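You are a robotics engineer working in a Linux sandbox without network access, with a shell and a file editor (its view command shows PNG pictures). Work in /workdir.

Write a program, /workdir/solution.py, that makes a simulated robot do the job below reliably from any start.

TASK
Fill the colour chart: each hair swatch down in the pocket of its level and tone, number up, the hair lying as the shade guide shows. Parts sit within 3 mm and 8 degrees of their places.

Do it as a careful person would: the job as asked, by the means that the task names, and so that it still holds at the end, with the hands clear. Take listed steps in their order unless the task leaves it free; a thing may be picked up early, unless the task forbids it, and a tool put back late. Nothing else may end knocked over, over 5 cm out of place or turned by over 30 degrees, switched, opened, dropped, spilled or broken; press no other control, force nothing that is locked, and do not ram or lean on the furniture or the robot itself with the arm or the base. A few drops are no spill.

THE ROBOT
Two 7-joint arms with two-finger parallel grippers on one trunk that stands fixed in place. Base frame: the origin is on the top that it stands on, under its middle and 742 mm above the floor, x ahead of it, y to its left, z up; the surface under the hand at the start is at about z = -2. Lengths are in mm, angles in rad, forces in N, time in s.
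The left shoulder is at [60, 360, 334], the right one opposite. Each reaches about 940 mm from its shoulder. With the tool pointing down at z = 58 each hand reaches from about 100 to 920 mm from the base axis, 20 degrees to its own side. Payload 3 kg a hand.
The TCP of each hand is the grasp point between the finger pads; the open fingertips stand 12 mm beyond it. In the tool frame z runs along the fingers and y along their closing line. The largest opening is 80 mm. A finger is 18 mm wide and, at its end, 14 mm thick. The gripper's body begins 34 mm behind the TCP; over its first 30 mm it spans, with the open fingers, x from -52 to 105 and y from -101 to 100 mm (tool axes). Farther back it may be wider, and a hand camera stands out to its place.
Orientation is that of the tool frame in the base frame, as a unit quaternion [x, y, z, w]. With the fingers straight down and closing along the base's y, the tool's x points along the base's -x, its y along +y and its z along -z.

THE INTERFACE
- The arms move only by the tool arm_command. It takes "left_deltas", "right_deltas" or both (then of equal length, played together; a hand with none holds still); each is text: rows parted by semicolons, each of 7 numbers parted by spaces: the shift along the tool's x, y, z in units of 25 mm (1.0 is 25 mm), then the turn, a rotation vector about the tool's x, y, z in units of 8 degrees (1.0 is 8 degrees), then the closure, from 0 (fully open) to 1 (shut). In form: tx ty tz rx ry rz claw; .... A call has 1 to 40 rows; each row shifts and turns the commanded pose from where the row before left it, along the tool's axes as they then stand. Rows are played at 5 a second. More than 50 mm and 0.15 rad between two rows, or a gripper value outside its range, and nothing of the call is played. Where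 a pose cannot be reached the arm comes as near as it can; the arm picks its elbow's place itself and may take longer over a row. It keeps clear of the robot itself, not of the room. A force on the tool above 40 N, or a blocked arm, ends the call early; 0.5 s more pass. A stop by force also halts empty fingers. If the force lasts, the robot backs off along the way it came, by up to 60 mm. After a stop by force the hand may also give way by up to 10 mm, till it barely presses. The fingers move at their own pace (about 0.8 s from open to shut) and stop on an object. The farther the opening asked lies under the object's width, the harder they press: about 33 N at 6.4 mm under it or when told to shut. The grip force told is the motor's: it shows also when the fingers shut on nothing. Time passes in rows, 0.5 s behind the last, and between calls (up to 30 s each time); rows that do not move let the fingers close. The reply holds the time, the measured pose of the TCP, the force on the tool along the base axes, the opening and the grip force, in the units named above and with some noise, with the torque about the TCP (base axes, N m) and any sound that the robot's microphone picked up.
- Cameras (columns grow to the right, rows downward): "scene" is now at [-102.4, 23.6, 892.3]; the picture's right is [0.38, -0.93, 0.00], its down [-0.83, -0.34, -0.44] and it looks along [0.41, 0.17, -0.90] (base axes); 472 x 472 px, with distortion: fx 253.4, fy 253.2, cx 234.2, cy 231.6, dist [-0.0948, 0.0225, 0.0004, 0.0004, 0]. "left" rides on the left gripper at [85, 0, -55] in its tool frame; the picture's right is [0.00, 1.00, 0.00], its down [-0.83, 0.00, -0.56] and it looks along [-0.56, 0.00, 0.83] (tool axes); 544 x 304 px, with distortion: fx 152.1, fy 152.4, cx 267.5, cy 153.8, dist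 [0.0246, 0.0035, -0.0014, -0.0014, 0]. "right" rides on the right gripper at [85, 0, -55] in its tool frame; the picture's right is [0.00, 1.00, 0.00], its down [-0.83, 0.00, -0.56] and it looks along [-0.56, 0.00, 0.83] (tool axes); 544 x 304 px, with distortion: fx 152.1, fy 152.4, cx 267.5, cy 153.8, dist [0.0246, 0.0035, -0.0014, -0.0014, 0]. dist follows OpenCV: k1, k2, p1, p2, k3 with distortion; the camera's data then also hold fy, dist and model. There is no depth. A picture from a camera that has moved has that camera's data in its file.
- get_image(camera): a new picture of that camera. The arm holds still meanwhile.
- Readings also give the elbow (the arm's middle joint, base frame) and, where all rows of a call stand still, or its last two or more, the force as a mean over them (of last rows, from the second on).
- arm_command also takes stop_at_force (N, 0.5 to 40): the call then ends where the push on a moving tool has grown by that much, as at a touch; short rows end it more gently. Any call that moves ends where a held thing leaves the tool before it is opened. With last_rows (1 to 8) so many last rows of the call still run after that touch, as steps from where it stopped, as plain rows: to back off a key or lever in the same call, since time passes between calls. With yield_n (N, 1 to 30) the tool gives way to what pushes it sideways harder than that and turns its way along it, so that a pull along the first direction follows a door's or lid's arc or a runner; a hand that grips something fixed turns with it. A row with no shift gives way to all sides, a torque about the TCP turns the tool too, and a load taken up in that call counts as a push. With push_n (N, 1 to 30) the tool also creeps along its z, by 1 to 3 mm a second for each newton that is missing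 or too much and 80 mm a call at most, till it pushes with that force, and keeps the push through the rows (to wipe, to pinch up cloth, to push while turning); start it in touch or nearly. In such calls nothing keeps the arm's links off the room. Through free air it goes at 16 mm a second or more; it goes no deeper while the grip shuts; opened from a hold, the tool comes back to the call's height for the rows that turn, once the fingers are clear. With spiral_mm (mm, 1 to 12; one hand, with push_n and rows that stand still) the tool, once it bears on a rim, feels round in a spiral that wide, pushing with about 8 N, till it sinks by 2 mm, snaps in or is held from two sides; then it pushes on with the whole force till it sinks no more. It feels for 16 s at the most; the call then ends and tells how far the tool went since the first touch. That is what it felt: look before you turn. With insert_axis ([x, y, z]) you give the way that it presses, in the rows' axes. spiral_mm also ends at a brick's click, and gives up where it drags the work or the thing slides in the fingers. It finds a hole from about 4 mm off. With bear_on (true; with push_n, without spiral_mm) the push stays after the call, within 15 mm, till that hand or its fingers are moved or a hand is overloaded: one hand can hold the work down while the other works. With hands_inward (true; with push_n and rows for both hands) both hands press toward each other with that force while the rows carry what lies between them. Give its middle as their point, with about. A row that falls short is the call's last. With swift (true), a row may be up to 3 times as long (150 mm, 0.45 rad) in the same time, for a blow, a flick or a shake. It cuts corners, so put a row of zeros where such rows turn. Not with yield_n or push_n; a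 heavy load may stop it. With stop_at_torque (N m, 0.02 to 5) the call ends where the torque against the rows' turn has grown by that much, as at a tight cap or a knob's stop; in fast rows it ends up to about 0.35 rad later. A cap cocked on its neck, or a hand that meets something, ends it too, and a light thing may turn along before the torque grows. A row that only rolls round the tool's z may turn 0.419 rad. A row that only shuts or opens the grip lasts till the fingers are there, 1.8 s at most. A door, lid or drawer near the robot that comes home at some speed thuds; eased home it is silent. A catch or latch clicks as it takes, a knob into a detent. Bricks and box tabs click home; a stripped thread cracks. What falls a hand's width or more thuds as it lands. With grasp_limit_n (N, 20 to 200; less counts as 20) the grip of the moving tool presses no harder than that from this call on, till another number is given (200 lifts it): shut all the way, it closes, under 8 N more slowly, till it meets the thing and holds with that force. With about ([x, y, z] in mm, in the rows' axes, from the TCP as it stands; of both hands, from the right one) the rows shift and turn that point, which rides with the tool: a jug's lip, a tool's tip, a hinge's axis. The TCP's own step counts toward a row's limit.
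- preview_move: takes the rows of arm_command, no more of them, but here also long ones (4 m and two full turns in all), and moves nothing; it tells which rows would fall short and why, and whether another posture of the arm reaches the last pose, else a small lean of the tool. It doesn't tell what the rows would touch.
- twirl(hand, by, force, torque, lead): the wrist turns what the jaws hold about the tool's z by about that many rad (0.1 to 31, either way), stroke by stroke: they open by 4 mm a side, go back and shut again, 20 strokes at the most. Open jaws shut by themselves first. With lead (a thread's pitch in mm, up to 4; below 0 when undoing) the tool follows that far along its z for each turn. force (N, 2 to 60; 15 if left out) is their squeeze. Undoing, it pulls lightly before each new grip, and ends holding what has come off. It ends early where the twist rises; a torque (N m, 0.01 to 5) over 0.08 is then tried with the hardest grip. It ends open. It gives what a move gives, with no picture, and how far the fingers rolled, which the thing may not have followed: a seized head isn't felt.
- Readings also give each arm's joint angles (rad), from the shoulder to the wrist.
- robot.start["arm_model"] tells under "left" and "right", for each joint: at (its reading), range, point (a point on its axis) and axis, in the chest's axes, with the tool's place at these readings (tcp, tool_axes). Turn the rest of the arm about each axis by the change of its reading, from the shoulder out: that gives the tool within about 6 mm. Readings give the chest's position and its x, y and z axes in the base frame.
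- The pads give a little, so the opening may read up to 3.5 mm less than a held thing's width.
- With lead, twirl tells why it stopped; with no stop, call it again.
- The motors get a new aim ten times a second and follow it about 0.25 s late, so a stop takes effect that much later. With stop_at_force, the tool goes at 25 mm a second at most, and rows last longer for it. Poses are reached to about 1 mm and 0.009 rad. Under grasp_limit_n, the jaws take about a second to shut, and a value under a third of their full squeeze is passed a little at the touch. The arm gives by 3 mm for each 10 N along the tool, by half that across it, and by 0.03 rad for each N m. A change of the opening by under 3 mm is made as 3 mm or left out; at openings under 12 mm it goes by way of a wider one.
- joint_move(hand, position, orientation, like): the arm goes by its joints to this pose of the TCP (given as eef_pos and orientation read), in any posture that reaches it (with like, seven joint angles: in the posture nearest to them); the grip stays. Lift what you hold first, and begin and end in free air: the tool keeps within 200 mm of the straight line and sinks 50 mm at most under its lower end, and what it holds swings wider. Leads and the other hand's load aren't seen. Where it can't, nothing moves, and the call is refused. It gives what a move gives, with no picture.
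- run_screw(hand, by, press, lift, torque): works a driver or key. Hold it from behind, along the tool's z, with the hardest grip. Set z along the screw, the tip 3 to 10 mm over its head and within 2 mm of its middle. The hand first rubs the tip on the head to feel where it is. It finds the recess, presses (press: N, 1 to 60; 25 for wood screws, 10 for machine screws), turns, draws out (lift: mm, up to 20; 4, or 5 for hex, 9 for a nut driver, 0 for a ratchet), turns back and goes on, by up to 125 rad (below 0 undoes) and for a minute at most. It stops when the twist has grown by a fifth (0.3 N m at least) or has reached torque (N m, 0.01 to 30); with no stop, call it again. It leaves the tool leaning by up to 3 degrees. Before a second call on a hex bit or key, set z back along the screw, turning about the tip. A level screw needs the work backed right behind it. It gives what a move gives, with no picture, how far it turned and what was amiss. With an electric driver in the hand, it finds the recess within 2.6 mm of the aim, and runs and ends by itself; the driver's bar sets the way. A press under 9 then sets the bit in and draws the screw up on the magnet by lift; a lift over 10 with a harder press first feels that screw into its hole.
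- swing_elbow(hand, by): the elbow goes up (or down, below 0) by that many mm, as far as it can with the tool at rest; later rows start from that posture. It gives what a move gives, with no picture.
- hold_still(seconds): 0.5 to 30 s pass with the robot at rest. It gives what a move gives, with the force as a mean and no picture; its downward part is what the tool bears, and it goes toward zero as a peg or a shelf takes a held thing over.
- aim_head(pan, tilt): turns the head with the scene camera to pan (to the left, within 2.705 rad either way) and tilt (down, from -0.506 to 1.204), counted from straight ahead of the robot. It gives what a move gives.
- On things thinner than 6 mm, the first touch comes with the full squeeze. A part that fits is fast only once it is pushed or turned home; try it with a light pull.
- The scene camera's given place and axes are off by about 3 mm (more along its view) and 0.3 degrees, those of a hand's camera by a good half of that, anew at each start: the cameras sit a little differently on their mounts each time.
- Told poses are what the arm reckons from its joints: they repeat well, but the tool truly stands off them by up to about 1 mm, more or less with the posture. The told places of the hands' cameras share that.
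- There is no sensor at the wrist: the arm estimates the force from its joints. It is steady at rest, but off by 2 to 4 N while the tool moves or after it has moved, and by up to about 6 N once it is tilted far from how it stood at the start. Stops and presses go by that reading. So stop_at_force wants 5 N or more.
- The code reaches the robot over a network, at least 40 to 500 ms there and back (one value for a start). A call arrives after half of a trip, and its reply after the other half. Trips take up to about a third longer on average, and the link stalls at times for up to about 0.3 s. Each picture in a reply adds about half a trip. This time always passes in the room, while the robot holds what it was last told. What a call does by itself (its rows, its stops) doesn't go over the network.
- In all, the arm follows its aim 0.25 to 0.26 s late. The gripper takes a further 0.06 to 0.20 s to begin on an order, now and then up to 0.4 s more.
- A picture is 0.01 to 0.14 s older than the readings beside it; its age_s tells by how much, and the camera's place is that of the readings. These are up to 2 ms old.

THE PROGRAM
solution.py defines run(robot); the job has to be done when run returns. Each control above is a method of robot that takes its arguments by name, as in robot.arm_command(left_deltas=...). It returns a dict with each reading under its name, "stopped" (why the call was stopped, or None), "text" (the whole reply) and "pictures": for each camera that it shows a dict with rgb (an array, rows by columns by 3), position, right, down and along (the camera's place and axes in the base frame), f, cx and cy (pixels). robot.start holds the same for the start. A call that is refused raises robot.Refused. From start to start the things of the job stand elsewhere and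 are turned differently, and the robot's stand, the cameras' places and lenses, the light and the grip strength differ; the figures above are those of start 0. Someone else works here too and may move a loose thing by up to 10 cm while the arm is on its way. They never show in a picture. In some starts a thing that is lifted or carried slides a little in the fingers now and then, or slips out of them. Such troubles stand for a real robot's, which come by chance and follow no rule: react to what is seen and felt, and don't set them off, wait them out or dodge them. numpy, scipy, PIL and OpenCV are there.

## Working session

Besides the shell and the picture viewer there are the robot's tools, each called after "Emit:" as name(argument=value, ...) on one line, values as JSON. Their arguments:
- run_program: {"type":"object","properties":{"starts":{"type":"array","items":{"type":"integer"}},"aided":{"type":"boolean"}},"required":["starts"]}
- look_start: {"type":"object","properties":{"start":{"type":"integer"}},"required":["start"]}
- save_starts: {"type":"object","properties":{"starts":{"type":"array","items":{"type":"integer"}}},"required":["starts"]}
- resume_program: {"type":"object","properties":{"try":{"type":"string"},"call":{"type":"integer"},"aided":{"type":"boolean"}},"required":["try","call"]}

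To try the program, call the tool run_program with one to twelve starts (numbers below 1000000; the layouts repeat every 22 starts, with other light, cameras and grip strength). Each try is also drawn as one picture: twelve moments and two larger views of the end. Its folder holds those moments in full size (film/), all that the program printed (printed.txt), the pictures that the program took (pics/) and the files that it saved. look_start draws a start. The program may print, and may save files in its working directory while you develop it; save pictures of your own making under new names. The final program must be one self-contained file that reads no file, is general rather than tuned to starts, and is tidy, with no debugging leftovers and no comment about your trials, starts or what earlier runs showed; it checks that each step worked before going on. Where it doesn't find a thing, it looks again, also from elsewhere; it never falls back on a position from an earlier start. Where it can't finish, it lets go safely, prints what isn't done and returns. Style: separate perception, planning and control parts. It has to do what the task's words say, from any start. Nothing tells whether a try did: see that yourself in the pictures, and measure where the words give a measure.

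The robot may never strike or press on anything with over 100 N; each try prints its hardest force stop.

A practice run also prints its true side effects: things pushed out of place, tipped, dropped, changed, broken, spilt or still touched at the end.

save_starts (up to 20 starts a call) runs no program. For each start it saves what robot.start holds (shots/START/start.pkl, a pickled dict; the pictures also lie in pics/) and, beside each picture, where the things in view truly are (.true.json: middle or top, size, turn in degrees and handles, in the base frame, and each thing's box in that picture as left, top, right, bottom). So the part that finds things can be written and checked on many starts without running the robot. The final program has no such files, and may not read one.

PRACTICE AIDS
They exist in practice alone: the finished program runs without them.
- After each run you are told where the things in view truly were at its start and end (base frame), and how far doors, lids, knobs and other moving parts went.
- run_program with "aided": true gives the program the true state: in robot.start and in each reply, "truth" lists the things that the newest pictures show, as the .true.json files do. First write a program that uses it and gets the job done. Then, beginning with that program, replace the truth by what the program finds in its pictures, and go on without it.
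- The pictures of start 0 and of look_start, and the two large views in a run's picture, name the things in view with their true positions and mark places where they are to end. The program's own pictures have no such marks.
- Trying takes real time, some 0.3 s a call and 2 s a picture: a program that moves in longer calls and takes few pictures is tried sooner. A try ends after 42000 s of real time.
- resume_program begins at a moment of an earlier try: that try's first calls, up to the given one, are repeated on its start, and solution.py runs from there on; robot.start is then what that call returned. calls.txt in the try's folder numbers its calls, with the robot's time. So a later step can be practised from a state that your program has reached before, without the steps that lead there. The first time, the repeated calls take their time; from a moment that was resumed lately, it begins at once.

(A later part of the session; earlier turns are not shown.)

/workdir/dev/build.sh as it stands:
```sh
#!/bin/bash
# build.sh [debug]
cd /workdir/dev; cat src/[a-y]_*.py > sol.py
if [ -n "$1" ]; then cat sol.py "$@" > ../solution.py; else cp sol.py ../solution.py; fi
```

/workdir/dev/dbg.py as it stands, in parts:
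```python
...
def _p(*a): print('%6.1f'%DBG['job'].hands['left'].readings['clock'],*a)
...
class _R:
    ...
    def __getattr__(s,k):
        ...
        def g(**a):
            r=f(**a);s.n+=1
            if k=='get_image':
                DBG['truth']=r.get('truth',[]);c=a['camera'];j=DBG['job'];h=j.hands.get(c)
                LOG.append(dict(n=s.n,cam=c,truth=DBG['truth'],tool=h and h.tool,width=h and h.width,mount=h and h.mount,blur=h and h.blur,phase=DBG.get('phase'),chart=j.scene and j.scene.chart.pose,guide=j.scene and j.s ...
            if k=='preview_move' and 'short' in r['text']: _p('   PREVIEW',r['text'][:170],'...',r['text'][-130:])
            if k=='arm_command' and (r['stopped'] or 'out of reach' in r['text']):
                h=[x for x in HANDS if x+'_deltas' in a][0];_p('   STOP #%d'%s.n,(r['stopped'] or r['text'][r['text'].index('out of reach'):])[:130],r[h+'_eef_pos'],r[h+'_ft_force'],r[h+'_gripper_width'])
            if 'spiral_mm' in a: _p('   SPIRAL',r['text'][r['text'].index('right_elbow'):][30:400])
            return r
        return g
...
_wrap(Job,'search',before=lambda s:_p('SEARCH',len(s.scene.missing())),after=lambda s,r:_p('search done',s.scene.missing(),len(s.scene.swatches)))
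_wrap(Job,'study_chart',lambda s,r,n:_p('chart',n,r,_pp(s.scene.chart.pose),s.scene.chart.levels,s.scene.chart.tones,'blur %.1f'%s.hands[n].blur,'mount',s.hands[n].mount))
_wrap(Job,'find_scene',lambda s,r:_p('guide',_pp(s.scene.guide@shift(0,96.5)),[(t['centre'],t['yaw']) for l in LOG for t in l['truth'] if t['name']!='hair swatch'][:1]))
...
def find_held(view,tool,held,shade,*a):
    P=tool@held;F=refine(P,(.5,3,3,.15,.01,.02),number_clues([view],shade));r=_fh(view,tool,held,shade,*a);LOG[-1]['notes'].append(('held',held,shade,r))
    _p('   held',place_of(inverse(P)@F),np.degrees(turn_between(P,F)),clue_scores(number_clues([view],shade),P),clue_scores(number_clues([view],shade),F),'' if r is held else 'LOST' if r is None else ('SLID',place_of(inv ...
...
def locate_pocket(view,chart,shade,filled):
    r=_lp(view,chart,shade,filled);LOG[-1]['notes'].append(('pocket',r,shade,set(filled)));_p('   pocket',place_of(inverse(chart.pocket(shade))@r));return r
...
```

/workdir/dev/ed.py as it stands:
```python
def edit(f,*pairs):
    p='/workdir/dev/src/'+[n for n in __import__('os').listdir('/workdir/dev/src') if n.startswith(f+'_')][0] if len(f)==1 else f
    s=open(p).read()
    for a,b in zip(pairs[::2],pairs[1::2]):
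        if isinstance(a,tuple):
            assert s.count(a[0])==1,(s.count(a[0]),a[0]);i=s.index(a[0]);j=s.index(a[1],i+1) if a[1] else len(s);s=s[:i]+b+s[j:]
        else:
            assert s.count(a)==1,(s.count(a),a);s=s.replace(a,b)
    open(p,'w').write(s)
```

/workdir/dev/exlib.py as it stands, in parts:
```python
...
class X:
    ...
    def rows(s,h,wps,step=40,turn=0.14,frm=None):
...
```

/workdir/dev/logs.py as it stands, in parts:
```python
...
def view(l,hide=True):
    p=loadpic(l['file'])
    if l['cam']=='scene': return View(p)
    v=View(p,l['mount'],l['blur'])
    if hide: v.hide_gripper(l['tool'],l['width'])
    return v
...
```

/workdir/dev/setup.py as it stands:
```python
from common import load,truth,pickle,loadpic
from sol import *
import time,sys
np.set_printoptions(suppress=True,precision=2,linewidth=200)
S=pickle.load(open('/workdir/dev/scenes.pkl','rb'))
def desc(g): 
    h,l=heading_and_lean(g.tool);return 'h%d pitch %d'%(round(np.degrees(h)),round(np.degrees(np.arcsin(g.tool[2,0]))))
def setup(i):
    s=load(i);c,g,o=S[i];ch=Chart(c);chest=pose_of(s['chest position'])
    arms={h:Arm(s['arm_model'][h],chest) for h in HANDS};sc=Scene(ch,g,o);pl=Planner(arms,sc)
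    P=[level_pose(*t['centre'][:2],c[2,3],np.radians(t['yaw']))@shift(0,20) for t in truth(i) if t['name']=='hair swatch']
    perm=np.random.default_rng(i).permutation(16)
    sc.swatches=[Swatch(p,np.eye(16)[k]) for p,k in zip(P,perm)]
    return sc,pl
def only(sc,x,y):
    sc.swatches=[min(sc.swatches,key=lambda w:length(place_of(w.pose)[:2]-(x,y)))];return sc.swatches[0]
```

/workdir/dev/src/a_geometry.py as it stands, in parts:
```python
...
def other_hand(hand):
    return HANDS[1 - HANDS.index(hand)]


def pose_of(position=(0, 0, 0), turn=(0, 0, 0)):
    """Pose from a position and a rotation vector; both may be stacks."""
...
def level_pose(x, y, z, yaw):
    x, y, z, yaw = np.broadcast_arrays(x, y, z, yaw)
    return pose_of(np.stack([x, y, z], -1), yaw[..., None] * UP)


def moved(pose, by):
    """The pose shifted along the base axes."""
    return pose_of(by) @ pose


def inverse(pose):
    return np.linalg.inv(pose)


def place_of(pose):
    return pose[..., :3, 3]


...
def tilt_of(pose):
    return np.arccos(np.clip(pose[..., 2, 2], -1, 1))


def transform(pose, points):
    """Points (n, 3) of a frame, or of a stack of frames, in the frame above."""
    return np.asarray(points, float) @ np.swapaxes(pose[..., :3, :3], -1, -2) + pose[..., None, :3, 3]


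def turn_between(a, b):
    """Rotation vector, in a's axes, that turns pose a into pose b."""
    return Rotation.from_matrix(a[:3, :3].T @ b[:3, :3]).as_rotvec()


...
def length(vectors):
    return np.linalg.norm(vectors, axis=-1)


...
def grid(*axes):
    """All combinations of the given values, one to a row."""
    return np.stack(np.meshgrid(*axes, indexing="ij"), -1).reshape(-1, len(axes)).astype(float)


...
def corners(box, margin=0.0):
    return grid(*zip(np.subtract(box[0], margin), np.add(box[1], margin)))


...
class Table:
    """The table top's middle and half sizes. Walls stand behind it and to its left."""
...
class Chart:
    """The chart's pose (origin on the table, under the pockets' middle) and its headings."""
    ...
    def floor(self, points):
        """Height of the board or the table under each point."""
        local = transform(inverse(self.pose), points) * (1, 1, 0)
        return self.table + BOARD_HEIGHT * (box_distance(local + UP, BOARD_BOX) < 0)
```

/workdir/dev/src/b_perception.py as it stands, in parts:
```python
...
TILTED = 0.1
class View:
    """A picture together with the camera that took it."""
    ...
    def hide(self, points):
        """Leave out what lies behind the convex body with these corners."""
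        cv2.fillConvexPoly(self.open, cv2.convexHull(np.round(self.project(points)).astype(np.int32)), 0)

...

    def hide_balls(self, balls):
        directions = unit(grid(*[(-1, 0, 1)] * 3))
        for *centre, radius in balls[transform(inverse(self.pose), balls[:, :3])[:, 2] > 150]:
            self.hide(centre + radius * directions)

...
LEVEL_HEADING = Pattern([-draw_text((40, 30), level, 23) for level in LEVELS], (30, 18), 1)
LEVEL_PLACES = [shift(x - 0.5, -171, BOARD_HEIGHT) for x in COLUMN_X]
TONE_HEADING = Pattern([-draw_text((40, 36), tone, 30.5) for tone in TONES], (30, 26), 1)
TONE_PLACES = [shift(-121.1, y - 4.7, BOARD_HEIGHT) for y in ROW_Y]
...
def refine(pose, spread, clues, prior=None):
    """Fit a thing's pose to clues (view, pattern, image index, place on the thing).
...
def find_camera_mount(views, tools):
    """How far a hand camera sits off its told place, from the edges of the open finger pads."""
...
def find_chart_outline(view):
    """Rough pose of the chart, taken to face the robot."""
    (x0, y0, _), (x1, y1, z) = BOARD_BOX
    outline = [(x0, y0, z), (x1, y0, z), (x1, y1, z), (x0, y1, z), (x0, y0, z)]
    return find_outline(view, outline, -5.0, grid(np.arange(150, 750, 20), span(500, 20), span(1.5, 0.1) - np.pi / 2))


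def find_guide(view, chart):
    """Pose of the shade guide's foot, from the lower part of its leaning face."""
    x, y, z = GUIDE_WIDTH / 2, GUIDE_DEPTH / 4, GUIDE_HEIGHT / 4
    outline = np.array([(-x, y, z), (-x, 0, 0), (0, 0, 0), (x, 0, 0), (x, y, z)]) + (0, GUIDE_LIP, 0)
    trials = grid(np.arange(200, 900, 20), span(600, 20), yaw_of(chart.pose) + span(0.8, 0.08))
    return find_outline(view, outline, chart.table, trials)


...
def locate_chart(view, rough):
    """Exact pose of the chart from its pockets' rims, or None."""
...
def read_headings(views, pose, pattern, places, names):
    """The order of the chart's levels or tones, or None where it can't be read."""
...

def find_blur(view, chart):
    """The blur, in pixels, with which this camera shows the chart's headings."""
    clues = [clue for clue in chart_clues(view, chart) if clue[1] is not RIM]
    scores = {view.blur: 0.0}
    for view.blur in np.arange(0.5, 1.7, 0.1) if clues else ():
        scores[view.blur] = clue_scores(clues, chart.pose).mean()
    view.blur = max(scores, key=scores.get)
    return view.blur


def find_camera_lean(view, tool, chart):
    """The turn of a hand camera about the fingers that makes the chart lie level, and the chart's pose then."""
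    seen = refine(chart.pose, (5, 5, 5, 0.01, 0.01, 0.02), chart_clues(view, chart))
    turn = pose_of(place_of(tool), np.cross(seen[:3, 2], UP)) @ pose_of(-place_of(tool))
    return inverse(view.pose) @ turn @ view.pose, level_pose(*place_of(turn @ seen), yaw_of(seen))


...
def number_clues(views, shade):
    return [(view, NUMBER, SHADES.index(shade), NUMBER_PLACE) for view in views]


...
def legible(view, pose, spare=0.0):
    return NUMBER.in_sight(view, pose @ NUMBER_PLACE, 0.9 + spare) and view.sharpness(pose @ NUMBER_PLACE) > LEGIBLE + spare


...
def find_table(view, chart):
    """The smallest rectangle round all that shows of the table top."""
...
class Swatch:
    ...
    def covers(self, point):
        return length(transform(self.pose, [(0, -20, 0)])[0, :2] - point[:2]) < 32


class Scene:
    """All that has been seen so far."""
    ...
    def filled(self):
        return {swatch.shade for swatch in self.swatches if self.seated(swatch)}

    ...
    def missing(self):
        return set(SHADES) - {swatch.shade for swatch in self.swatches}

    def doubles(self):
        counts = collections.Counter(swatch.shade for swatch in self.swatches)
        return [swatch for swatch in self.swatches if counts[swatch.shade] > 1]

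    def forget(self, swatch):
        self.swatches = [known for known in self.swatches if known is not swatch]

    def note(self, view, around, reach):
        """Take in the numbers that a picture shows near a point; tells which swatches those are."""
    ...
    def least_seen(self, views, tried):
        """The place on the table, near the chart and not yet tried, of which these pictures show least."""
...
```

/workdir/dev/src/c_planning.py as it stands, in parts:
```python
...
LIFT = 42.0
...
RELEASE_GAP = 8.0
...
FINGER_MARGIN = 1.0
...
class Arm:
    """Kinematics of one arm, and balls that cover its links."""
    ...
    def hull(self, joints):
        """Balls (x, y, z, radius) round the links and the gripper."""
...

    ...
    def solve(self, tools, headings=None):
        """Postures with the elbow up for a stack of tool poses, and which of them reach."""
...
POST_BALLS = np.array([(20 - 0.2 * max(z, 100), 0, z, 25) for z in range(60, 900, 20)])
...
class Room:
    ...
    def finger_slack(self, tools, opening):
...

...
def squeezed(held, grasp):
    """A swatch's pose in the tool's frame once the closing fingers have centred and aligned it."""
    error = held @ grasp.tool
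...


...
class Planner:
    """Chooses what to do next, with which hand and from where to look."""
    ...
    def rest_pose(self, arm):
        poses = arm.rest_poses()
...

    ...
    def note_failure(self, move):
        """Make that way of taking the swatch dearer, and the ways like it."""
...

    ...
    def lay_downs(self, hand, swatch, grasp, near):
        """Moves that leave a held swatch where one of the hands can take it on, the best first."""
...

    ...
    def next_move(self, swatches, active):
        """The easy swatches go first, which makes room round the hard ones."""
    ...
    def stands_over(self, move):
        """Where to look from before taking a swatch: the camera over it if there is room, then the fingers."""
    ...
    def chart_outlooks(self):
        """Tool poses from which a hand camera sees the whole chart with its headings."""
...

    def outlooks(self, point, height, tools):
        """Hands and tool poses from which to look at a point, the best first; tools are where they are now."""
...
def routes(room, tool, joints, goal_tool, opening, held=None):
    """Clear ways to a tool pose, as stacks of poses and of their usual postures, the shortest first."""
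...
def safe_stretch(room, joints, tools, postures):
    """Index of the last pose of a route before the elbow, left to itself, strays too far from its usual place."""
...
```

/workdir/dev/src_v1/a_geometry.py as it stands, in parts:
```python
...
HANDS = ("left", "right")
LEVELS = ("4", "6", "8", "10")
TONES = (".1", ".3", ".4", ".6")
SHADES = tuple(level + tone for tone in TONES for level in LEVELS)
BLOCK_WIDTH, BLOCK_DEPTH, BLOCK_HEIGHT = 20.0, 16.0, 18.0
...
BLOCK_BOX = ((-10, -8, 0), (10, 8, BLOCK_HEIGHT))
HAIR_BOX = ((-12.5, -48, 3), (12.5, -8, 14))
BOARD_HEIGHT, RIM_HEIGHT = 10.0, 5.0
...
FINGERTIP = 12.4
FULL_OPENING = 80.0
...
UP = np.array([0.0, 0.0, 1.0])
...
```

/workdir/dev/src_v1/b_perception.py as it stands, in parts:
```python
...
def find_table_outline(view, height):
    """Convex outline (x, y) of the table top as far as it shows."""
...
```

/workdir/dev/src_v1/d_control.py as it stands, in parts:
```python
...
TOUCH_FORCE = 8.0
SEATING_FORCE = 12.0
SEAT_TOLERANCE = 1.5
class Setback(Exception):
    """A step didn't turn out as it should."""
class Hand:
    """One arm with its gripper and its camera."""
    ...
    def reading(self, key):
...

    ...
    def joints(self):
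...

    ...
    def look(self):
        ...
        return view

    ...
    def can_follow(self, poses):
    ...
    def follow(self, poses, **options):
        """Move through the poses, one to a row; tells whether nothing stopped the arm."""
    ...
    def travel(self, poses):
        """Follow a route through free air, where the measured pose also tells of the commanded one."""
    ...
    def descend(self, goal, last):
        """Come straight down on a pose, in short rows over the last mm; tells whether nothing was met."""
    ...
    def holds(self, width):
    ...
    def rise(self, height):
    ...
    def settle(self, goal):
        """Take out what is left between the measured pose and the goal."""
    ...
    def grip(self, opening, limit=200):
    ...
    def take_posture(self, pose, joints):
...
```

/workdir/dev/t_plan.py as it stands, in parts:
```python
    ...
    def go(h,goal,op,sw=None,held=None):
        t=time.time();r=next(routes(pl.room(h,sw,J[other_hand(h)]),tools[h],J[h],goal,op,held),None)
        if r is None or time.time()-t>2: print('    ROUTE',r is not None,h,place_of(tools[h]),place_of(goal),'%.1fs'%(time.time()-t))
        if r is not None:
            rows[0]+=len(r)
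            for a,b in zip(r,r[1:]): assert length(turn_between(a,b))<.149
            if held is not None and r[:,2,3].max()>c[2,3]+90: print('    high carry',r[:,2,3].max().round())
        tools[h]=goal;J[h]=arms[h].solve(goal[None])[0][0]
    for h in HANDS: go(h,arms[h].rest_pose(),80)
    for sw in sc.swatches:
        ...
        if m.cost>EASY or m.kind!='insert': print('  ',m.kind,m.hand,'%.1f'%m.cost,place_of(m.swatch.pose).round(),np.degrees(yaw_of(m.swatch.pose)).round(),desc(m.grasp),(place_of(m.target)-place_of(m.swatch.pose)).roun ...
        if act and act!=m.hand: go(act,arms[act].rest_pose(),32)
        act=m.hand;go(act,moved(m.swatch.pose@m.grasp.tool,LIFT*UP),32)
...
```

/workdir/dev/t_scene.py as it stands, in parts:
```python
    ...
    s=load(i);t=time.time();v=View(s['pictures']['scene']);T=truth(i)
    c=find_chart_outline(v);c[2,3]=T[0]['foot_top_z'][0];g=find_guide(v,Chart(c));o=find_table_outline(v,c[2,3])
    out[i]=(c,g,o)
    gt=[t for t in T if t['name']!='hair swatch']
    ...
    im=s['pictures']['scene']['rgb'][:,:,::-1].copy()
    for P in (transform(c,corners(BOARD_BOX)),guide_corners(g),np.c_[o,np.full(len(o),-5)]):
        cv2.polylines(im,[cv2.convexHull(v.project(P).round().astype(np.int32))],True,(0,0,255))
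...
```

```bash
cd /workdir/dev; python - <<'E'
from ed import edit
edit('c','bearings = -self.sense * np.arange(0.1, 0.9, 0.1)','bearings = self.sense * np.arange(-0.1, 0.9, 0.1)')
edit('d','np.zeros(3), 0.8','np.eye(4), 0.8',
'SEAT_TOLERANCE = 1.5\n','SEAT_TOLERANCE = 1.5\nDRAG_PRESS = 2.0\n',
('    def seat(self, goal):','    def holds('),'''    def touch_down(self, goal, doubt):
        """Come down until something bears the tool, within the doubt of the goal's height."""
        return not self.descend(moved(goal, -(doubt + 3) * UP), 2 * doubt + 4) and self.height_over(goal) < doubt

    def height_over(self, pose):
        return self.tool[2, 3] - pose[2, 3]

    def seat(self, goal):
        """Lower the held block into its pocket, feeling for it if need be; tells whether it went in."""
        above = moved(goal, (RIM_HEIGHT + 2) * UP)
        if self.descend(above, 4):
            self.settle(above)
            self.move(moved(self.aim, -(self.height_over(goal) + 3) * UP), 1.6, SEATING_FORCE)
        seated = self.height_over(goal) < SEAT_TOLERANCE
        if not seated and self.height_over(goal) < 2 * RIM_HEIGHT and self.holds(BLOCK_WIDTH):
            self.follow([self.aim] * 2, push_n=TOUCH_FORCE, spiral_mm=4, insert_axis=(-self.aim[2, :3]).tolist())
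            self.aim = self.tool
            seated = "it sank" in str(self.readings["stopped"]) and self.height_over(goal) < RIM_HEIGHT
        return seated and self.holds(BLOCK_WIDTH)

    def draw_along(self, way):
        """Press lightly on what the fingertips touch and take it along."""
        self.follow([moved(self.aim, -DRAG_PRESS * UP)])
        self.move(moved(self.aim, way), force=SEATING_FORCE)

''',
('    def take_posture(',None),'''    def take_posture(self, joints):
        """Swing the arm into a posture, with the tool staying where it is."""
        if abs(self.joints - joints).max() > 0.1:
            position, orientation = self.reading("eef_pos").tolist(), self.reading("orientation").tolist()
            with contextlib.suppress(self.robot.Refused):
                self.readings.update(self.robot.joint_move(
                    hand=self.name, position=position, orientation=orientation, like=joints.tolist()))
                self.aim = self.tool


''')
E
cat > src/e_job.py <<'E'
# ----------------------------------------------------------------------------
# The job
# ----------------------------------------------------------------------------

MOST_ROUNDS = 4
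MOST_HANDLINGS = 12
CLOSE_LOOK, WIDE_LOOK = 65.0, 160.0


class Job:
    """Finds the chart and the swatches and puts them in one by one, checking each step."""

    def __init__(self, robot):
        self.robot = robot
        readings = dict(robot.start)
        chest = pose_of(readings["chest position"], Rotation.from_matrix(np.transpose(readings["chest axes"])).as_rotvec())
        self.arms = {name: Arm(readings["arm_model"][name], chest) for name in HANDS}
        self.hands = {name: Hand(robot, name, readings) for name in HANDS}
        self.scene = self.planner = None
        self.active = None
        self.held = None
        self.handlings = collections.Counter()

    # Getting about

    def go(self, name, goal, beyond=()):
        """Take a hand to a pose by a clear route, provided that it can go on to the poses beyond."""
        if self.active not in (None, name):
            self.park()
        hand = self.hands[name]
        room = self.planner.room(name, other_joints=self.hands[other_hand(name)].joints)
        ways = routes(room, hand.tool, hand.joints, goal, max(hand.width, hand.opening), self.held)
        for route, postures in itertools.islice(ways, 3):
            tools = np.array([*route, *beyond])
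            postures = np.vstack([postures[:-1], room.arm.solve(tools[len(route) - 1:])[0]])
            self.mind_elbow(hand, room, tools, postures)
            if hand.can_follow(tools[1:]):
                break
        else:
            raise Setback("there is no clear way")
        self.active = name
        while len(tools) > len(beyond) + 1:
            count = np.clip(safe_stretch(room, hand.joints, tools, postures), 1, len(tools) - len(beyond) - 1)
            if not hand.travel(tools[1:count + 1]):
                raise Setback("the arm was stopped on its way")
            tools, postures = tools[count:], postures[count:]
            self.mind_elbow(hand, room, tools, postures)

    @staticmethod
    def mind_elbow(hand, room, tools, postures):
        if safe_stretch(room, hand.joints, tools, postures) < len(tools) - 1:
            hand.take_posture(postures[0])

    def park(self, name=None):
        """Bring a hand, by default the working one, to its rest."""
        name = name or self.active
        if name is not None:
            self.go(name, self.planner.rests[name])
            self.hands[name].take_posture(self.planner.rest_joints[name])
            self.active = None

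    # Looking

    def picture(self, name):
        view = self.hands[name].look() if name in HANDS else View(self.robot.get_image(camera=name)["pictures"][name])
        view.hide_balls(POST_BALLS)
        for hand, arm in self.arms.items():
            view.hide_balls(np.vstack([arm.hull(self.hands[hand].joints) + (0, 0, 0, 10), arm.foot]))
        return view

    def overviews(self):
        yield View(self.robot.start["pictures"]["scene"])
        for pan in (0.0, 0.5, -0.5):
            self.robot.aim_head(pan=pan, tilt=1.1)
            yield self.picture("scene")

    def take_in(self, view):
        """Find the table, the chart and its guide in an overview; tells whether they show."""
        pose = self.scene.chart.pose if self.scene else find_chart_outline(view)
        guide = None if pose is None else find_guide(view, Chart(pose))
        if guide is not None:
            chart = self.scene.chart if self.scene else Chart(pose)
            self.scene = Scene(find_table(view, chart), chart, guide)
            self.planner = Planner(self.arms, self.scene)
        return guide is not None

    def find_scene(self):
        for view in self.overviews():
            self.scene = None
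            if self.take_in(view):
                for name in HANDS:
                    self.park(name)
                if any([self.study_chart(name) for name in HANDS]) and self.take_in(view):
                    return
        raise Setback("the chart and its guide weren't found")

    def study_chart(self, name):
        """Locate the chart exactly, read which pocket takes which shade and learn how this hand's camera sits."""
        hand, views = self.hands[name], []
        hand.mount = np.eye(4)
        first = Hand(self.robot, name, self.robot.start)
        hand.mount = find_camera_mount([View(self.robot.start["pictures"][name]), hand.look()], [first.tool, hand.tool])
        for tool in self.planner.chart_outlooks():
            with contextlib.suppress(Setback):
                self.go(name, tool)
                views.append(self.picture(name))
                chart = read_chart(views, self.scene.chart.pose)
                if chart is not None:
                    hand.blur = find_blur(views[-1], chart)
                    lean, chart.pose = find_camera_lean(views[-1], hand.tool, chart)
                    hand.mount = hand.mount @ lean
                    self.scene.chart = chart
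                    return True
        return False

    def look_at(self, point, height=CLOSE_LOOK):
        """A picture of a place from nearby, if there is a way there, and the swatches whose numbers it shows."""
        tools = {name: hand.tool for name, hand in self.hands.items()}
        for name, tool in self.planner.outlooks(point + BLOCK_HEIGHT * UP, height, tools):
            with contextlib.suppress(Setback):
                self.go(name, tool)
                view = self.picture(name)
                return view, self.scene.note(view, point, 170)
        return None, []

    def recheck(self, swatches):
        """Look at each of these swatches again, and forget those that aren't there."""
        while swatches:
            _, seen = self.look_at(place_of(swatches[0].pose))
            if swatches[0] not in seen:
                self.scene.forget(swatches[0])
            swatches = [swatch for swatch in swatches[1:] if swatch not in seen]

    def follow_up(self, spots):
        """While swatches are missing, look closely at the spots that no known one explains."""
        scene = self.scene
        while scene.missing():
            spots = [spot for spot in spots if not any(swatch.covers(spot) for swatch in scene.swatches)]
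            if not spots:
                return
            here = place_of(self.hands[self.active].tool if self.active else scene.chart.pose)
            nearest = min(spots, key=lambda spot: length(spot - here))
            self.look_at(nearest)
            spots = [spot for spot in spots if length(spot - nearest) > 30]

    def search_near(self, point):
        """Look round a place for missing swatches; gives the wide picture, if there is one."""
        view, _ = self.look_at(point, WIDE_LOOK)
        for spots in self.scene.spots(view) if view else ():
            self.follow_up([spot for spot in spots if length(spot - point) < 250])
        return view

    def search(self):
        """Look for missing swatches where something shows from afar, then on the chart, then where little shows."""
        scene = self.scene
        self.park()
        views = [self.picture(name) for name in ("scene", *HANDS)]
        whole, partial = (sum(spots, []) for spots in zip(*map(scene.spots, views)))
        self.follow_up(whole)
        self.follow_up(partial)
        self.follow_up(list(transform(scene.chart.pose, grid((-85, 45), (-130, -30, 70), [BOARD_HEIGHT]))))
        tried = []
        while scene.missing() and len(tried) < 8:
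            tried.append(scene.least_seen(views, tried))
            views += filter(None, [self.search_near(tried[-1])])

    def confirm(self, swatch, seen):
        """Make sure that a swatch lies where it is believed to; gives the further picture that this took, if any."""
        if swatch in seen:
            return None
        view, seen = self.look_at(place_of(swatch.pose))
        if swatch not in seen:
            self.scene.forget(swatch)
            raise Setback(f"{swatch.shade} isn't where it was thought to be")
        return view

    # Handling

    def hover(self, move, beyond=()):
        """Stand over the swatch and see exactly where it lies; tells the tool pose that takes it."""
        hand, swatch, shade = self.hands[move.hand], move.swatch, move.swatch.shade
        hand.opening = move.grasp.opening
        tool = swatch.pose @ move.grasp.tool
        views = []
        for stand in self.planner.stands_over(move):
            self.go(move.hand, stand, [moved(tool, LIFT * UP), tool, *beyond])
            view = self.picture(move.hand)
            if swatch in self.scene.note(view, place_of(swatch.pose), 30 if views else 120):
                views.append(view)
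            elif legible(view, swatch.pose, 0.05):
                views = []
        if not views:
            views = [self.confirm(swatch, [])]
            self.go(move.hand, moved(tool, LIFT * UP), [tool, *beyond])
        if swatch.shade != shade:
            raise Setback(f"{shade} reads as {swatch.shade} from nearby")
        lean = 0.3 * (tilt_of(swatch.pose) > TILTED)
        swatch.pose = refine(swatch.pose, (3, 3, 1 + 10 * lean, lean, lean, 0.2), number_clues(views, shade))
        tool = swatch.pose @ move.grasp.tool
        if self.planner.room(move.hand, swatch).finger_slack(tool[None], hand.opening)[0] < -FINGER_MARGIN:
            raise Setback(f"there is no room for the fingers at {shade}")
        return tool

    def pick(self, move):
        hand, swatch = self.hands[move.hand], move.swatch
        if not hand.descend(self.hover(move), BLOCK_HEIGHT):
            raise Setback(f"the fingers met something at {swatch.shade}")
        hand.grip(0, 200 if move.grasp.width == BLOCK_WIDTH else 20)
        if not hand.holds(move.grasp.width):
            hand.grip(max(move.grasp.opening, min(hand.width + RELEASE_GAP, FULL_OPENING)))
            raise Setback(f"the fingers missed {swatch.shade}")
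        self.held = squeezed(inverse(hand.tool) @ swatch.pose, move.grasp)
        self.scene.forget(swatch)
        hand.rise(LIFT)
        self.check_hold(move)

    def check_hold(self, move):
        if not self.hands[move.hand].holds(move.grasp.width):
            raise Setback(f"{move.swatch.shade} has slipped")

    def release(self, move, pose, opening, height):
        """Let go of the held swatch, which then lies at the pose, and rise clear of it."""
        hand, swatch = self.hands[move.hand], move.swatch
        hand.grip(opening)
        self.held, swatch.pose = None, pose
        self.scene.swatches.append(swatch)
        hand.rise(height)
        self.confirm(swatch, self.scene.note(self.picture(move.hand), place_of(pose), 20))

    def insert(self, move):
        scene, hand, shade = self.scene, self.hands[move.hand], move.swatch.shade
        self.pick(move)
        height = LIFT - BOARD_HEIGHT
        for _ in range(2):
            tool = move.target @ inverse(self.held)
            self.go(move.hand, moved(tool, height * UP), [tool])
            self.check_hold(move)
            view = self.picture(move.hand)
            self.held = find_held(view, hand.tool, self.held, shade)
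            view.hide_swatch(hand.tool @ self.held)
            pocket = locate_pocket(view, scene.chart, shade, scene.filled())
            if hand.seat(pocket @ inverse(self.held)):
                self.release(move, pocket, BLOCK_WIDTH + RELEASE_GAP, height)
                return
            hand.rise(height)
            self.check_hold(move)
        raise Setback(f"{shade} doesn't go into its pocket")

    def relay(self, move):
        self.pick(move)
        self.lay_down(move)

    def lay_down(self, move):
        hand, tool = self.hands[move.hand], move.target @ inverse(self.held)
        self.go(move.hand, moved(tool, LIFT * UP), [tool])
        hand.touch_down(tool, 4)
        self.release(move, move.target, max(move.grasp.opening, hand.width + RELEASE_GAP), LIFT)

    def drag(self, move):
        hand, swatch = self.hands[move.hand], move.swatch
        tool = self.hover(move, [move.target @ move.grasp.tool])
        if not hand.touch_down(tool, 5):
            raise Setback(f"the fingers didn't find the top of {swatch.shade}")
        hand.draw_along((place_of(move.target) - place_of(swatch.pose)) * (1, 1, 0))
        swatch.pose = moved(swatch.pose, (place_of(hand.tool) - place_of(tool)) * (1, 1, 0))
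        hand.rise(LIFT)
        self.confirm(swatch, self.scene.note(self.picture(move.hand), place_of(swatch.pose), 120))

    def recover(self, move):
        """After a setback: get clear, lay down what is still held, and see how things lie now."""
        scene, hand, swatch = self.scene, self.hands[move.hand], move.swatch
        hand.rise(max(0, scene.chart.table + BLOCK_HEIGHT + LIFT - hand.aim[2, 3]))
        if self.held is not None:
            below = transform(hand.tool @ self.held, [(0, 0, 0)])
            swatch.pose = level_pose(*below[0, :2], scene.chart.floor(below)[0], 0)
            self.empty_hand(move)
        self.recheck([swatch])
        if swatch.shade in scene.missing():
            self.search_near(place_of(swatch.pose))

    def empty_hand(self, move):
        hand = self.hands[move.hand]
        if hand.width > 3:
            for way in self.planner.lay_downs(move.hand, move.swatch, move.grasp, place_of(move.swatch.pose))[:30:3]:
                with contextlib.suppress(Setback):
                    if self.held is not None and hand.width > 3:
                        self.lay_down(way)
        self.let_go()

    def let_go(self):
        """Set down right here whatever is still held."""
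        if self.held is not None and self.hands[self.active].width > 3:
            hand = self.hands[self.active]
            hand.move(moved(hand.aim, (self.scene.chart.table + FINGERTIP - hand.aim[2, 3]) * UP), 2.5)
            hand.grip(min(hand.width + RELEASE_GAP, FULL_OPENING))
            hand.rise(LIFT)
        self.held = None

    # The whole

    def survey(self):
        """Bring what is known up to date."""
        self.recheck(list(self.scene.swatches))
        if self.scene.missing():
            self.search()

    def work_off(self):
        """Handle the loose swatches for as long as there is a way to."""
        scene = self.scene
        while True:
            self.recheck(scene.doubles())
            loose = [swatch for swatch in scene.loose() if self.handlings[swatch.shade] < MOST_HANDLINGS]
            move = self.planner.next_move([swatch for swatch in loose if swatch.shade not in scene.filled()], self.active)
            if move.kind is None:
                return
            self.handlings[move.swatch.shade] += 1
            try:
                getattr(self, move.kind)(move)
            except Setback as setback:
                print(f"Setback: {setback}.")
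                self.planner.note_failure(move)
                self.recover(move)

    def fill_chart(self):
        self.find_scene()
        self.survey()
        for _ in range(MOST_ROUNDS):
            if self.undone():
                self.work_off()
                self.survey()

    def undone(self):
        return [shade for shade in SHADES if not self.scene or shade not in self.scene.filled()]


def run(robot):
    job = Job(robot)
    for step in (job.fill_chart, job.let_go, job.park):
        try:
            step()
        except (Setback, robot.Refused) as trouble:
            print(f"Stopped: {trouble}.")
    print(f"Not in their pockets: {', '.join(job.undone())}." if job.undone() else "All swatches are in their pockets.")
E
python - <<'E'
from ed import edit
edit('b','    def hide_balls(','''    def hide_swatch(self, pose):
        self.hide(transform(pose, np.vstack([corners(BLOCK_BOX, 2), corners(HAIR_BOX, 2)])))

    def hide_balls(''',
'def find_blur(','''def read_chart(views, rough):
    """The chart as the last of these views shows it, with its headings, or None."""
    pose = locate_chart(views[-1], rough)
    if pose is None:
        return None
    levels = read_headings(views, pose, LEVEL_HEADING, LEVEL_PLACES, LEVELS)
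    tones = read_headings(views, pose, TONE_HEADING, TONE_PLACES, TONES)
    return Chart(pose, levels, tones) if levels and tones else None


def find_blur(''')
edit('/workdir/dev/dbg.py',"s.hands[n].mount))","place_of(s.hands[n].mount),np.degrees(turn_between(np.eye(4),s.hands[n].mount))))",
"            if 'spiral_mm' in a: _p('   SPIRAL',r['text'][r['text'].index('right_elbow'):][30:400])\n",
"""            if 'spiral_mm' in a: _p('   SPIRAL',[x[-22:] for x in r['text'].split('\\n') if 'first touch' in x])
            if k=='joint_move': _p('   posture',a['hand'],np.array(a['position']),DBG['job'].hands[a['hand']].joints[2],'->',r[a['hand']+'_joint angles'][2],round(a['like'][2],2),r['stopped'] or '')
""")
edit('/workdir/dev/logs.py',"v=View(p,l['mount'],l['blur'])","v=View(p,l['mount'] if np.ndim(l['mount'])==2 else pose_of(l['mount']),l['blur'])")
edit('/workdir/dev/t_scene.py',"o=find_table_outline(v,c[2,3])","o=find_table(v,Chart(c))","np.c_[o,np.full(len(o),-5)]","transform(o.pose,grid((-1,1),(-1,1),[0])*(*o.half,0))","out[i]=(c,g,o)","out[i]=(c,g,(o.pose,o.half))")
edit('/workdir/dev/setup.py',"Scene(ch,g,o)","Scene(Table(*o),ch,g)")
edit('/workdir/dev/t_plan.py',"Scene(ch,g,o)","Scene(Table(*o),ch,g)","for h in HANDS: go(h,arms[h].rest_pose(),80)","for h in HANDS: go(h,pl.rests[h],80)","go(act,arms[act].rest_pose(),32)","go(act,pl.rests[act],32)",
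"            rows[0]+=len(r)\n","            r,q=r;rows[0]+=len(r);n['elbow']+=safe_stretch(pl.room(h,sw,J[other_hand(h)]),J[h],r,q)<len(r)-1\n")
E
./build.sh dbg.py; export OMP_NUM_THREADS=1; python t_scene.py | tail -3; (python t_plan.py 0 1 2 3 4 5 6 7 8 9 10 > ../tmp/p1.txt 2>&1 & python t_plan.py 11 12 13 14 15 16 17 18 19 20 21 > ../tmp/p2.txt 2>&1; wait); cat ../tmp/p1.txt ../tmp/p2.txt | grep -v '^   insert\|^   relay' | cut -c1-130
```

```text
19 [397.  50. -10.] -104.9 guide [ 69. 186.   0.] -102.8 [-1.  2.] -103.0 0.7s
20 [344. -61.  -3.] -79.8 guide [-22. 188.   0.] -80.0   0.8s
21 [404. -43.  -7.] -78.3 guide [ -8. 204.   0.] -78.2   0.7s
   drag right 4.9 [270. 388.  -2.] 174.0 h165 pitch -15 [ 22. -21.   0.] intr [0.]
   drag left 6.1 [ 76. -15.  -2.] 123.0 h0 pitch 55 [110.  48.   0.] intr [0.]
   drag right 6.1 [ 55. 216.  -2.] -127.0 h75 pitch -15 [ 84. -33.   0.] intr [0.]
L 0 moves 20 rows [799] 49s
    high carry 91.0
   drag right 3.0 [559. 182.   0.] 169.0 h-30 pitch 0 [-30.   5.   0.] intr [0.]
   drag left 3.3 [658. 286.   0.] 103.0 h150 pitch 0 [11. 59.  0.] intr [0.]
   drag left 5.0 [  89. -180.    0.] -20.0 h60 pitch -15 [59. 13.  0.] intr [0.]
   drag right 5.4 [214. 424.   0.] 177.0 h-30 pitch 44 [101. -65.   0.] intr [0.]
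L 1 moves 20 rows [926] 48s
   drag left 3.6 [591. 179.  -5.] -171.0 h-15 pitch 0 [-59.  10.   0.] intr [0.]
   drag left 4.1 [ 116. -191.   -5.] -12.0 h60 pitch -15 [25. 17.  0.] intr [0.]
L 2 moves 18 rows [697] 24s
   drag right 3.9 [266. 391.  -5.] -23.0 h15 pitch -15 [ 47. -37.   0.] intr [0.]
L 3 moves 16 rows [709] 16s
   drag left 3.9 [127.  -5.  -5.] 63.0 h60 pitch 30 [30. -1.  0.] intr [0.]
L 4 moves 17 rows [784] 19s
   drag right 3.3 [ 498. -253.   -4.] -144.0 h-15 pitch 0 [-39.  46.   0.] intr [0.]
   drag right 3.3 [ 510. -168.   -4.] 179.0 h15 pitch 0 [-57. -18.   0.] intr [0.]
   drag left 3.8 [ 238. -291.   -4.] -158.0 h120 pitch -26 [57. 18.  0.] intr [0.]
L 5 moves 19 rows [746] 34s
   drag left 4.3 [116. -45.  -4.] -166.0 h90 pitch -26 [ 54. -72.   0.] intr [0.]
   drag right 4.5 [165. 252.  -4.] 134.0 h150 pitch -15 [ 36. -48.   0.] intr [0.]
   drag left 4.9 [ 198. -321.   -4.] 65.0 h135 pitch 44 [87. 22.  0.] intr [0.]
L 6 moves 20 rows [892] 84s
   drag left 3.6 [ 162. -225.   -4.] -137.0 h-135 pitch -15 [58. 15.  0.] intr [0.]
   drag right 3.9 [243. 330.  -4.] 135.0 h-120 pitch -26 [ 52. -30.   0.] intr [0.]
   drag right 4.0 [140. 244.  -4.] 68.0 h-150 pitch -26 [ 52. -30.   0.] intr [0.]
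   drag right 4.4 [77. 79. -4.] -76.0 h135 pitch -26 [116.  30.   0.] intr [0.]
L 7 moves 20 rows [803] 56s
   drag left 3.3 [ 164. -221.   -2.] -155.0 h-105 pitch -15 [ 0. 30.  0.] intr [0.]
   drag right 3.9 [ 98. 202.  -2.] -42.0 h0 pitch -15 [ 42. -43.   0.] intr [0.]
   drag right 4.4 [ 537. -101.   -2.] -3.0 h180 pitch 0 [  -2. -180.    0.] intr [0.]
L 8 moves 19 rows [746] 39s
   drag right 4.0 [ 82. 191.  -1.] 173.0 h150 pitch -15 [ 55. -24.   0.] intr [0.]
   drag right 5.6 [195. 320.  -1.] 172.0 h0 pitch 44 [ 62. -65.   0.] intr [0.]
   drag left 9.2 [ 59. -64.  -1.] -7.0 h165 pitch 44 [ 22. -56.   0.] intr [0.]
    high carry 112.0
L 9 moves 20 rows [936] 45s
   drag right 5.1 [136.  17.  -8.] 15.0 h0 pitch -15 [ 13. 149.   0.] intr [0.]
L 10 moves 18 rows [725] 26s
Counter({'insert': 175, 'elbow': 46, 'drag': 28, 'relay': 4})
   drag left 3.3 [530. 139.  -9.] -35.0 h-150 pitch 0 [-59.  -8.   0.] intr [0.]
   drag right 3.7 [142. 202.  -9.] 113.0 h165 pitch -15 [ 58. -16.   0.] intr [0.]
L 11 moves 18 rows [813] 36s
   drag left 4.9 [269. 436.  -1.] -176.0 h30 pitch 44 [ 43. -79.   0.] intr [0.]
L 12 moves 15 rows [620] 15s
   drag left 3.3 [ 178. -222.   -7.] -146.0 h-120 pitch -15 [16. 25.  0.] intr [0.]
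   drag right 3.8 [ 628. -335.   -7.] -122.0 h0 pitch 0 [ 35. -49.   0.] intr [0.]
   drag left 4.2 [ 217. -326.   -7.] -119.0 h105 pitch -26 [88. 20.  0.] intr [0.]
   drag right 4.9 [ 69. 215.  -7.] -73.0 h30 pitch -26 [ 76. -48.   0.] intr [0.]
L 13 moves 20 rows [762] 55s
   drag right 3.4 [288. 374.  -9.] 121.0 h165 pitch -15 [29. -6.  0.] intr [0.]
   drag left 4.5 [451.  26.  -9.] -8.0 h165 pitch 0 [ -99. -150.    0.] intr [0.]
   drag right 4.4 [485.  69.  -9.] 127.0 h15 pitch 0 [ -99. -150.    0.] intr [0.]
   drag right 4.5 [108. 100.  -9.] -126.0 h165 pitch -15 [125. -83.   0.] intr [0.]
   drag right 9.1 [ 17. -98.  -9.] 114.0 h-90 pitch 55 [-59. -12.   0.] intr [0.]
    ROUTE False right [305.49 247.52  51.9 ] [   7.6  -102.2    65.48] 12.4s
    ROUTE False right [ -43.   -110.53   54.23] [255.59 170.22  54.23] 11.2s
L 14 moves 21 rows [754] 105s
   drag right 3.3 [ 527. -266.  -10.] -18.0 h-150 pitch 0 [-55.  23.   0.] intr [0.]
   drag left 3.5 [ 118. -106.  -10.] 153.0 h135 pitch -15 [ 42. -43.   0.] intr [0.]
   drag left 4.0 [ 252. -368.  -10.] 20.0 h-15 pitch -26 [43. 42.  0.] intr [0.]
   drag right 5.4 [110.  85. -10.] -172.0 h-150 pitch -26 [64. 63.  0.] intr [0.]
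   drag left 5.8 [  38. -171.  -10.] 124.0 h75 pitch 44 [90. -1.  0.] intr [0.]
   drag right 6.3 [170. 358. -10.] 112.0 h-105 pitch -35 [ 105. -107.    0.] intr [0.]
L 15 moves 24 rows [1043] 149s
L 16 moves 15 rows [740] 12s
   drag right 3.6 [145. 232.  -6.] -61.0 h-30 pitch -15 [ 24. -55.   0.] intr [0.]
   drag left 4.6 [ 207. -331.   -6.] 116.0 h60 pitch 44 [62. 65.  0.] intr [0.]
L 17 moves 19 rows [876] 38s
   drag left 3.9 [155. -32.  -5.] -12.0 h-45 pitch -15 [60.  1.  0.] intr [0.]
   drag right 5.0 [212. 397.  -5.] 102.0 h60 pitch 44 [ 86. -83.   0.] intr [0.]
L 18 moves 17 rows [761] 24s
   drag left 3.1 [ 464. -167.  -10.] 177.0 h-45 pitch 0 [-29.   8.   0.] intr [0.]
   drag right 3.3 [566. 149. -10.] -172.0 h-60 pitch 0 [15. 58.  0.] intr [0.]
   drag right 4.0 [212. 290. -10.] -42.0 h-120 pitch 30 [ 58. -15.   0.] intr [0.]
   drag left 4.7 [ 166. -275.  -10.] 52.0 h15 pitch -26 [89. 12.  0.] intr [0.]
L 19 moves 19 rows [819] 52s
   drag right 4.4 [127. 234.  -3.] 127.0 h165 pitch -26 [ 88. -19.   0.] intr [0.]
   drag left 7.1 [ 81. 254.  -3.] -71.0 h180 pitch 55 [ 99. -68.   0.] intr [0.]
   drag right 7.1 [189. 323.  -3.] 78.0 h-60 pitch -35 [ 148. -103.    0.] intr [0.]
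   drag right 26.7 [497. -31.  -3.] -143.0 h-15 pitch -15 [-32. 177.   0.] intr [0.]
   drag right 3.8 [465. 146.  -3.] -143.0 h-30 pitch 0 [-89. -16.   0.] intr [0.]
L 20 moves 21 rows [913] 41s
   drag right 4.9 [147. 263.  -7.] -69.0 h-15 pitch -26 [ 75. -49.   0.] intr [0.]
L 21 moves 17 rows [630] 17s
Counter({'insert': 169, 'elbow': 50, 'drag': 32, 'relay': 5})
```

```bash
cd /workdir/dev
cat > rep.sh <<'E'
#!/bin/bash
# rep.sh run [start]
for d in /workdir/runs/$(printf %03d $1)_start${2:-*}; do f=$d/printed.txt
echo "== $(basename $d) L$(( ${d##*start} % 22 )) ins $(grep -c INSERT $f) drag $(grep -c DRAG $f) relay $(grep -c RELAY $f) spiral $(grep -c SPIRAL $f) looks $(grep -c ' look ' $f) post $(grep -c posture $f) prev $(grep -c PREVIEW $f) slid $(grep -c SLID $f) | $(grep '^cpu' $f) | $(grep '^All\|^Not in' $f)"
awk '/INSERT|DRAG|RELAY/{m=$0} /^Setback|^Stopped|Error|passed its|blocked|left the tool|out of reach|seat False/{if(m!="")print m; m=""; print "      " $0}' $f | sed 's/stopped in row//; s/; the command[^[]*/ /; s/  */ /g' | cut -c1-170 | head -${3:-14}
done
E
chmod +x rep.sh
```

```text
(no output)
```

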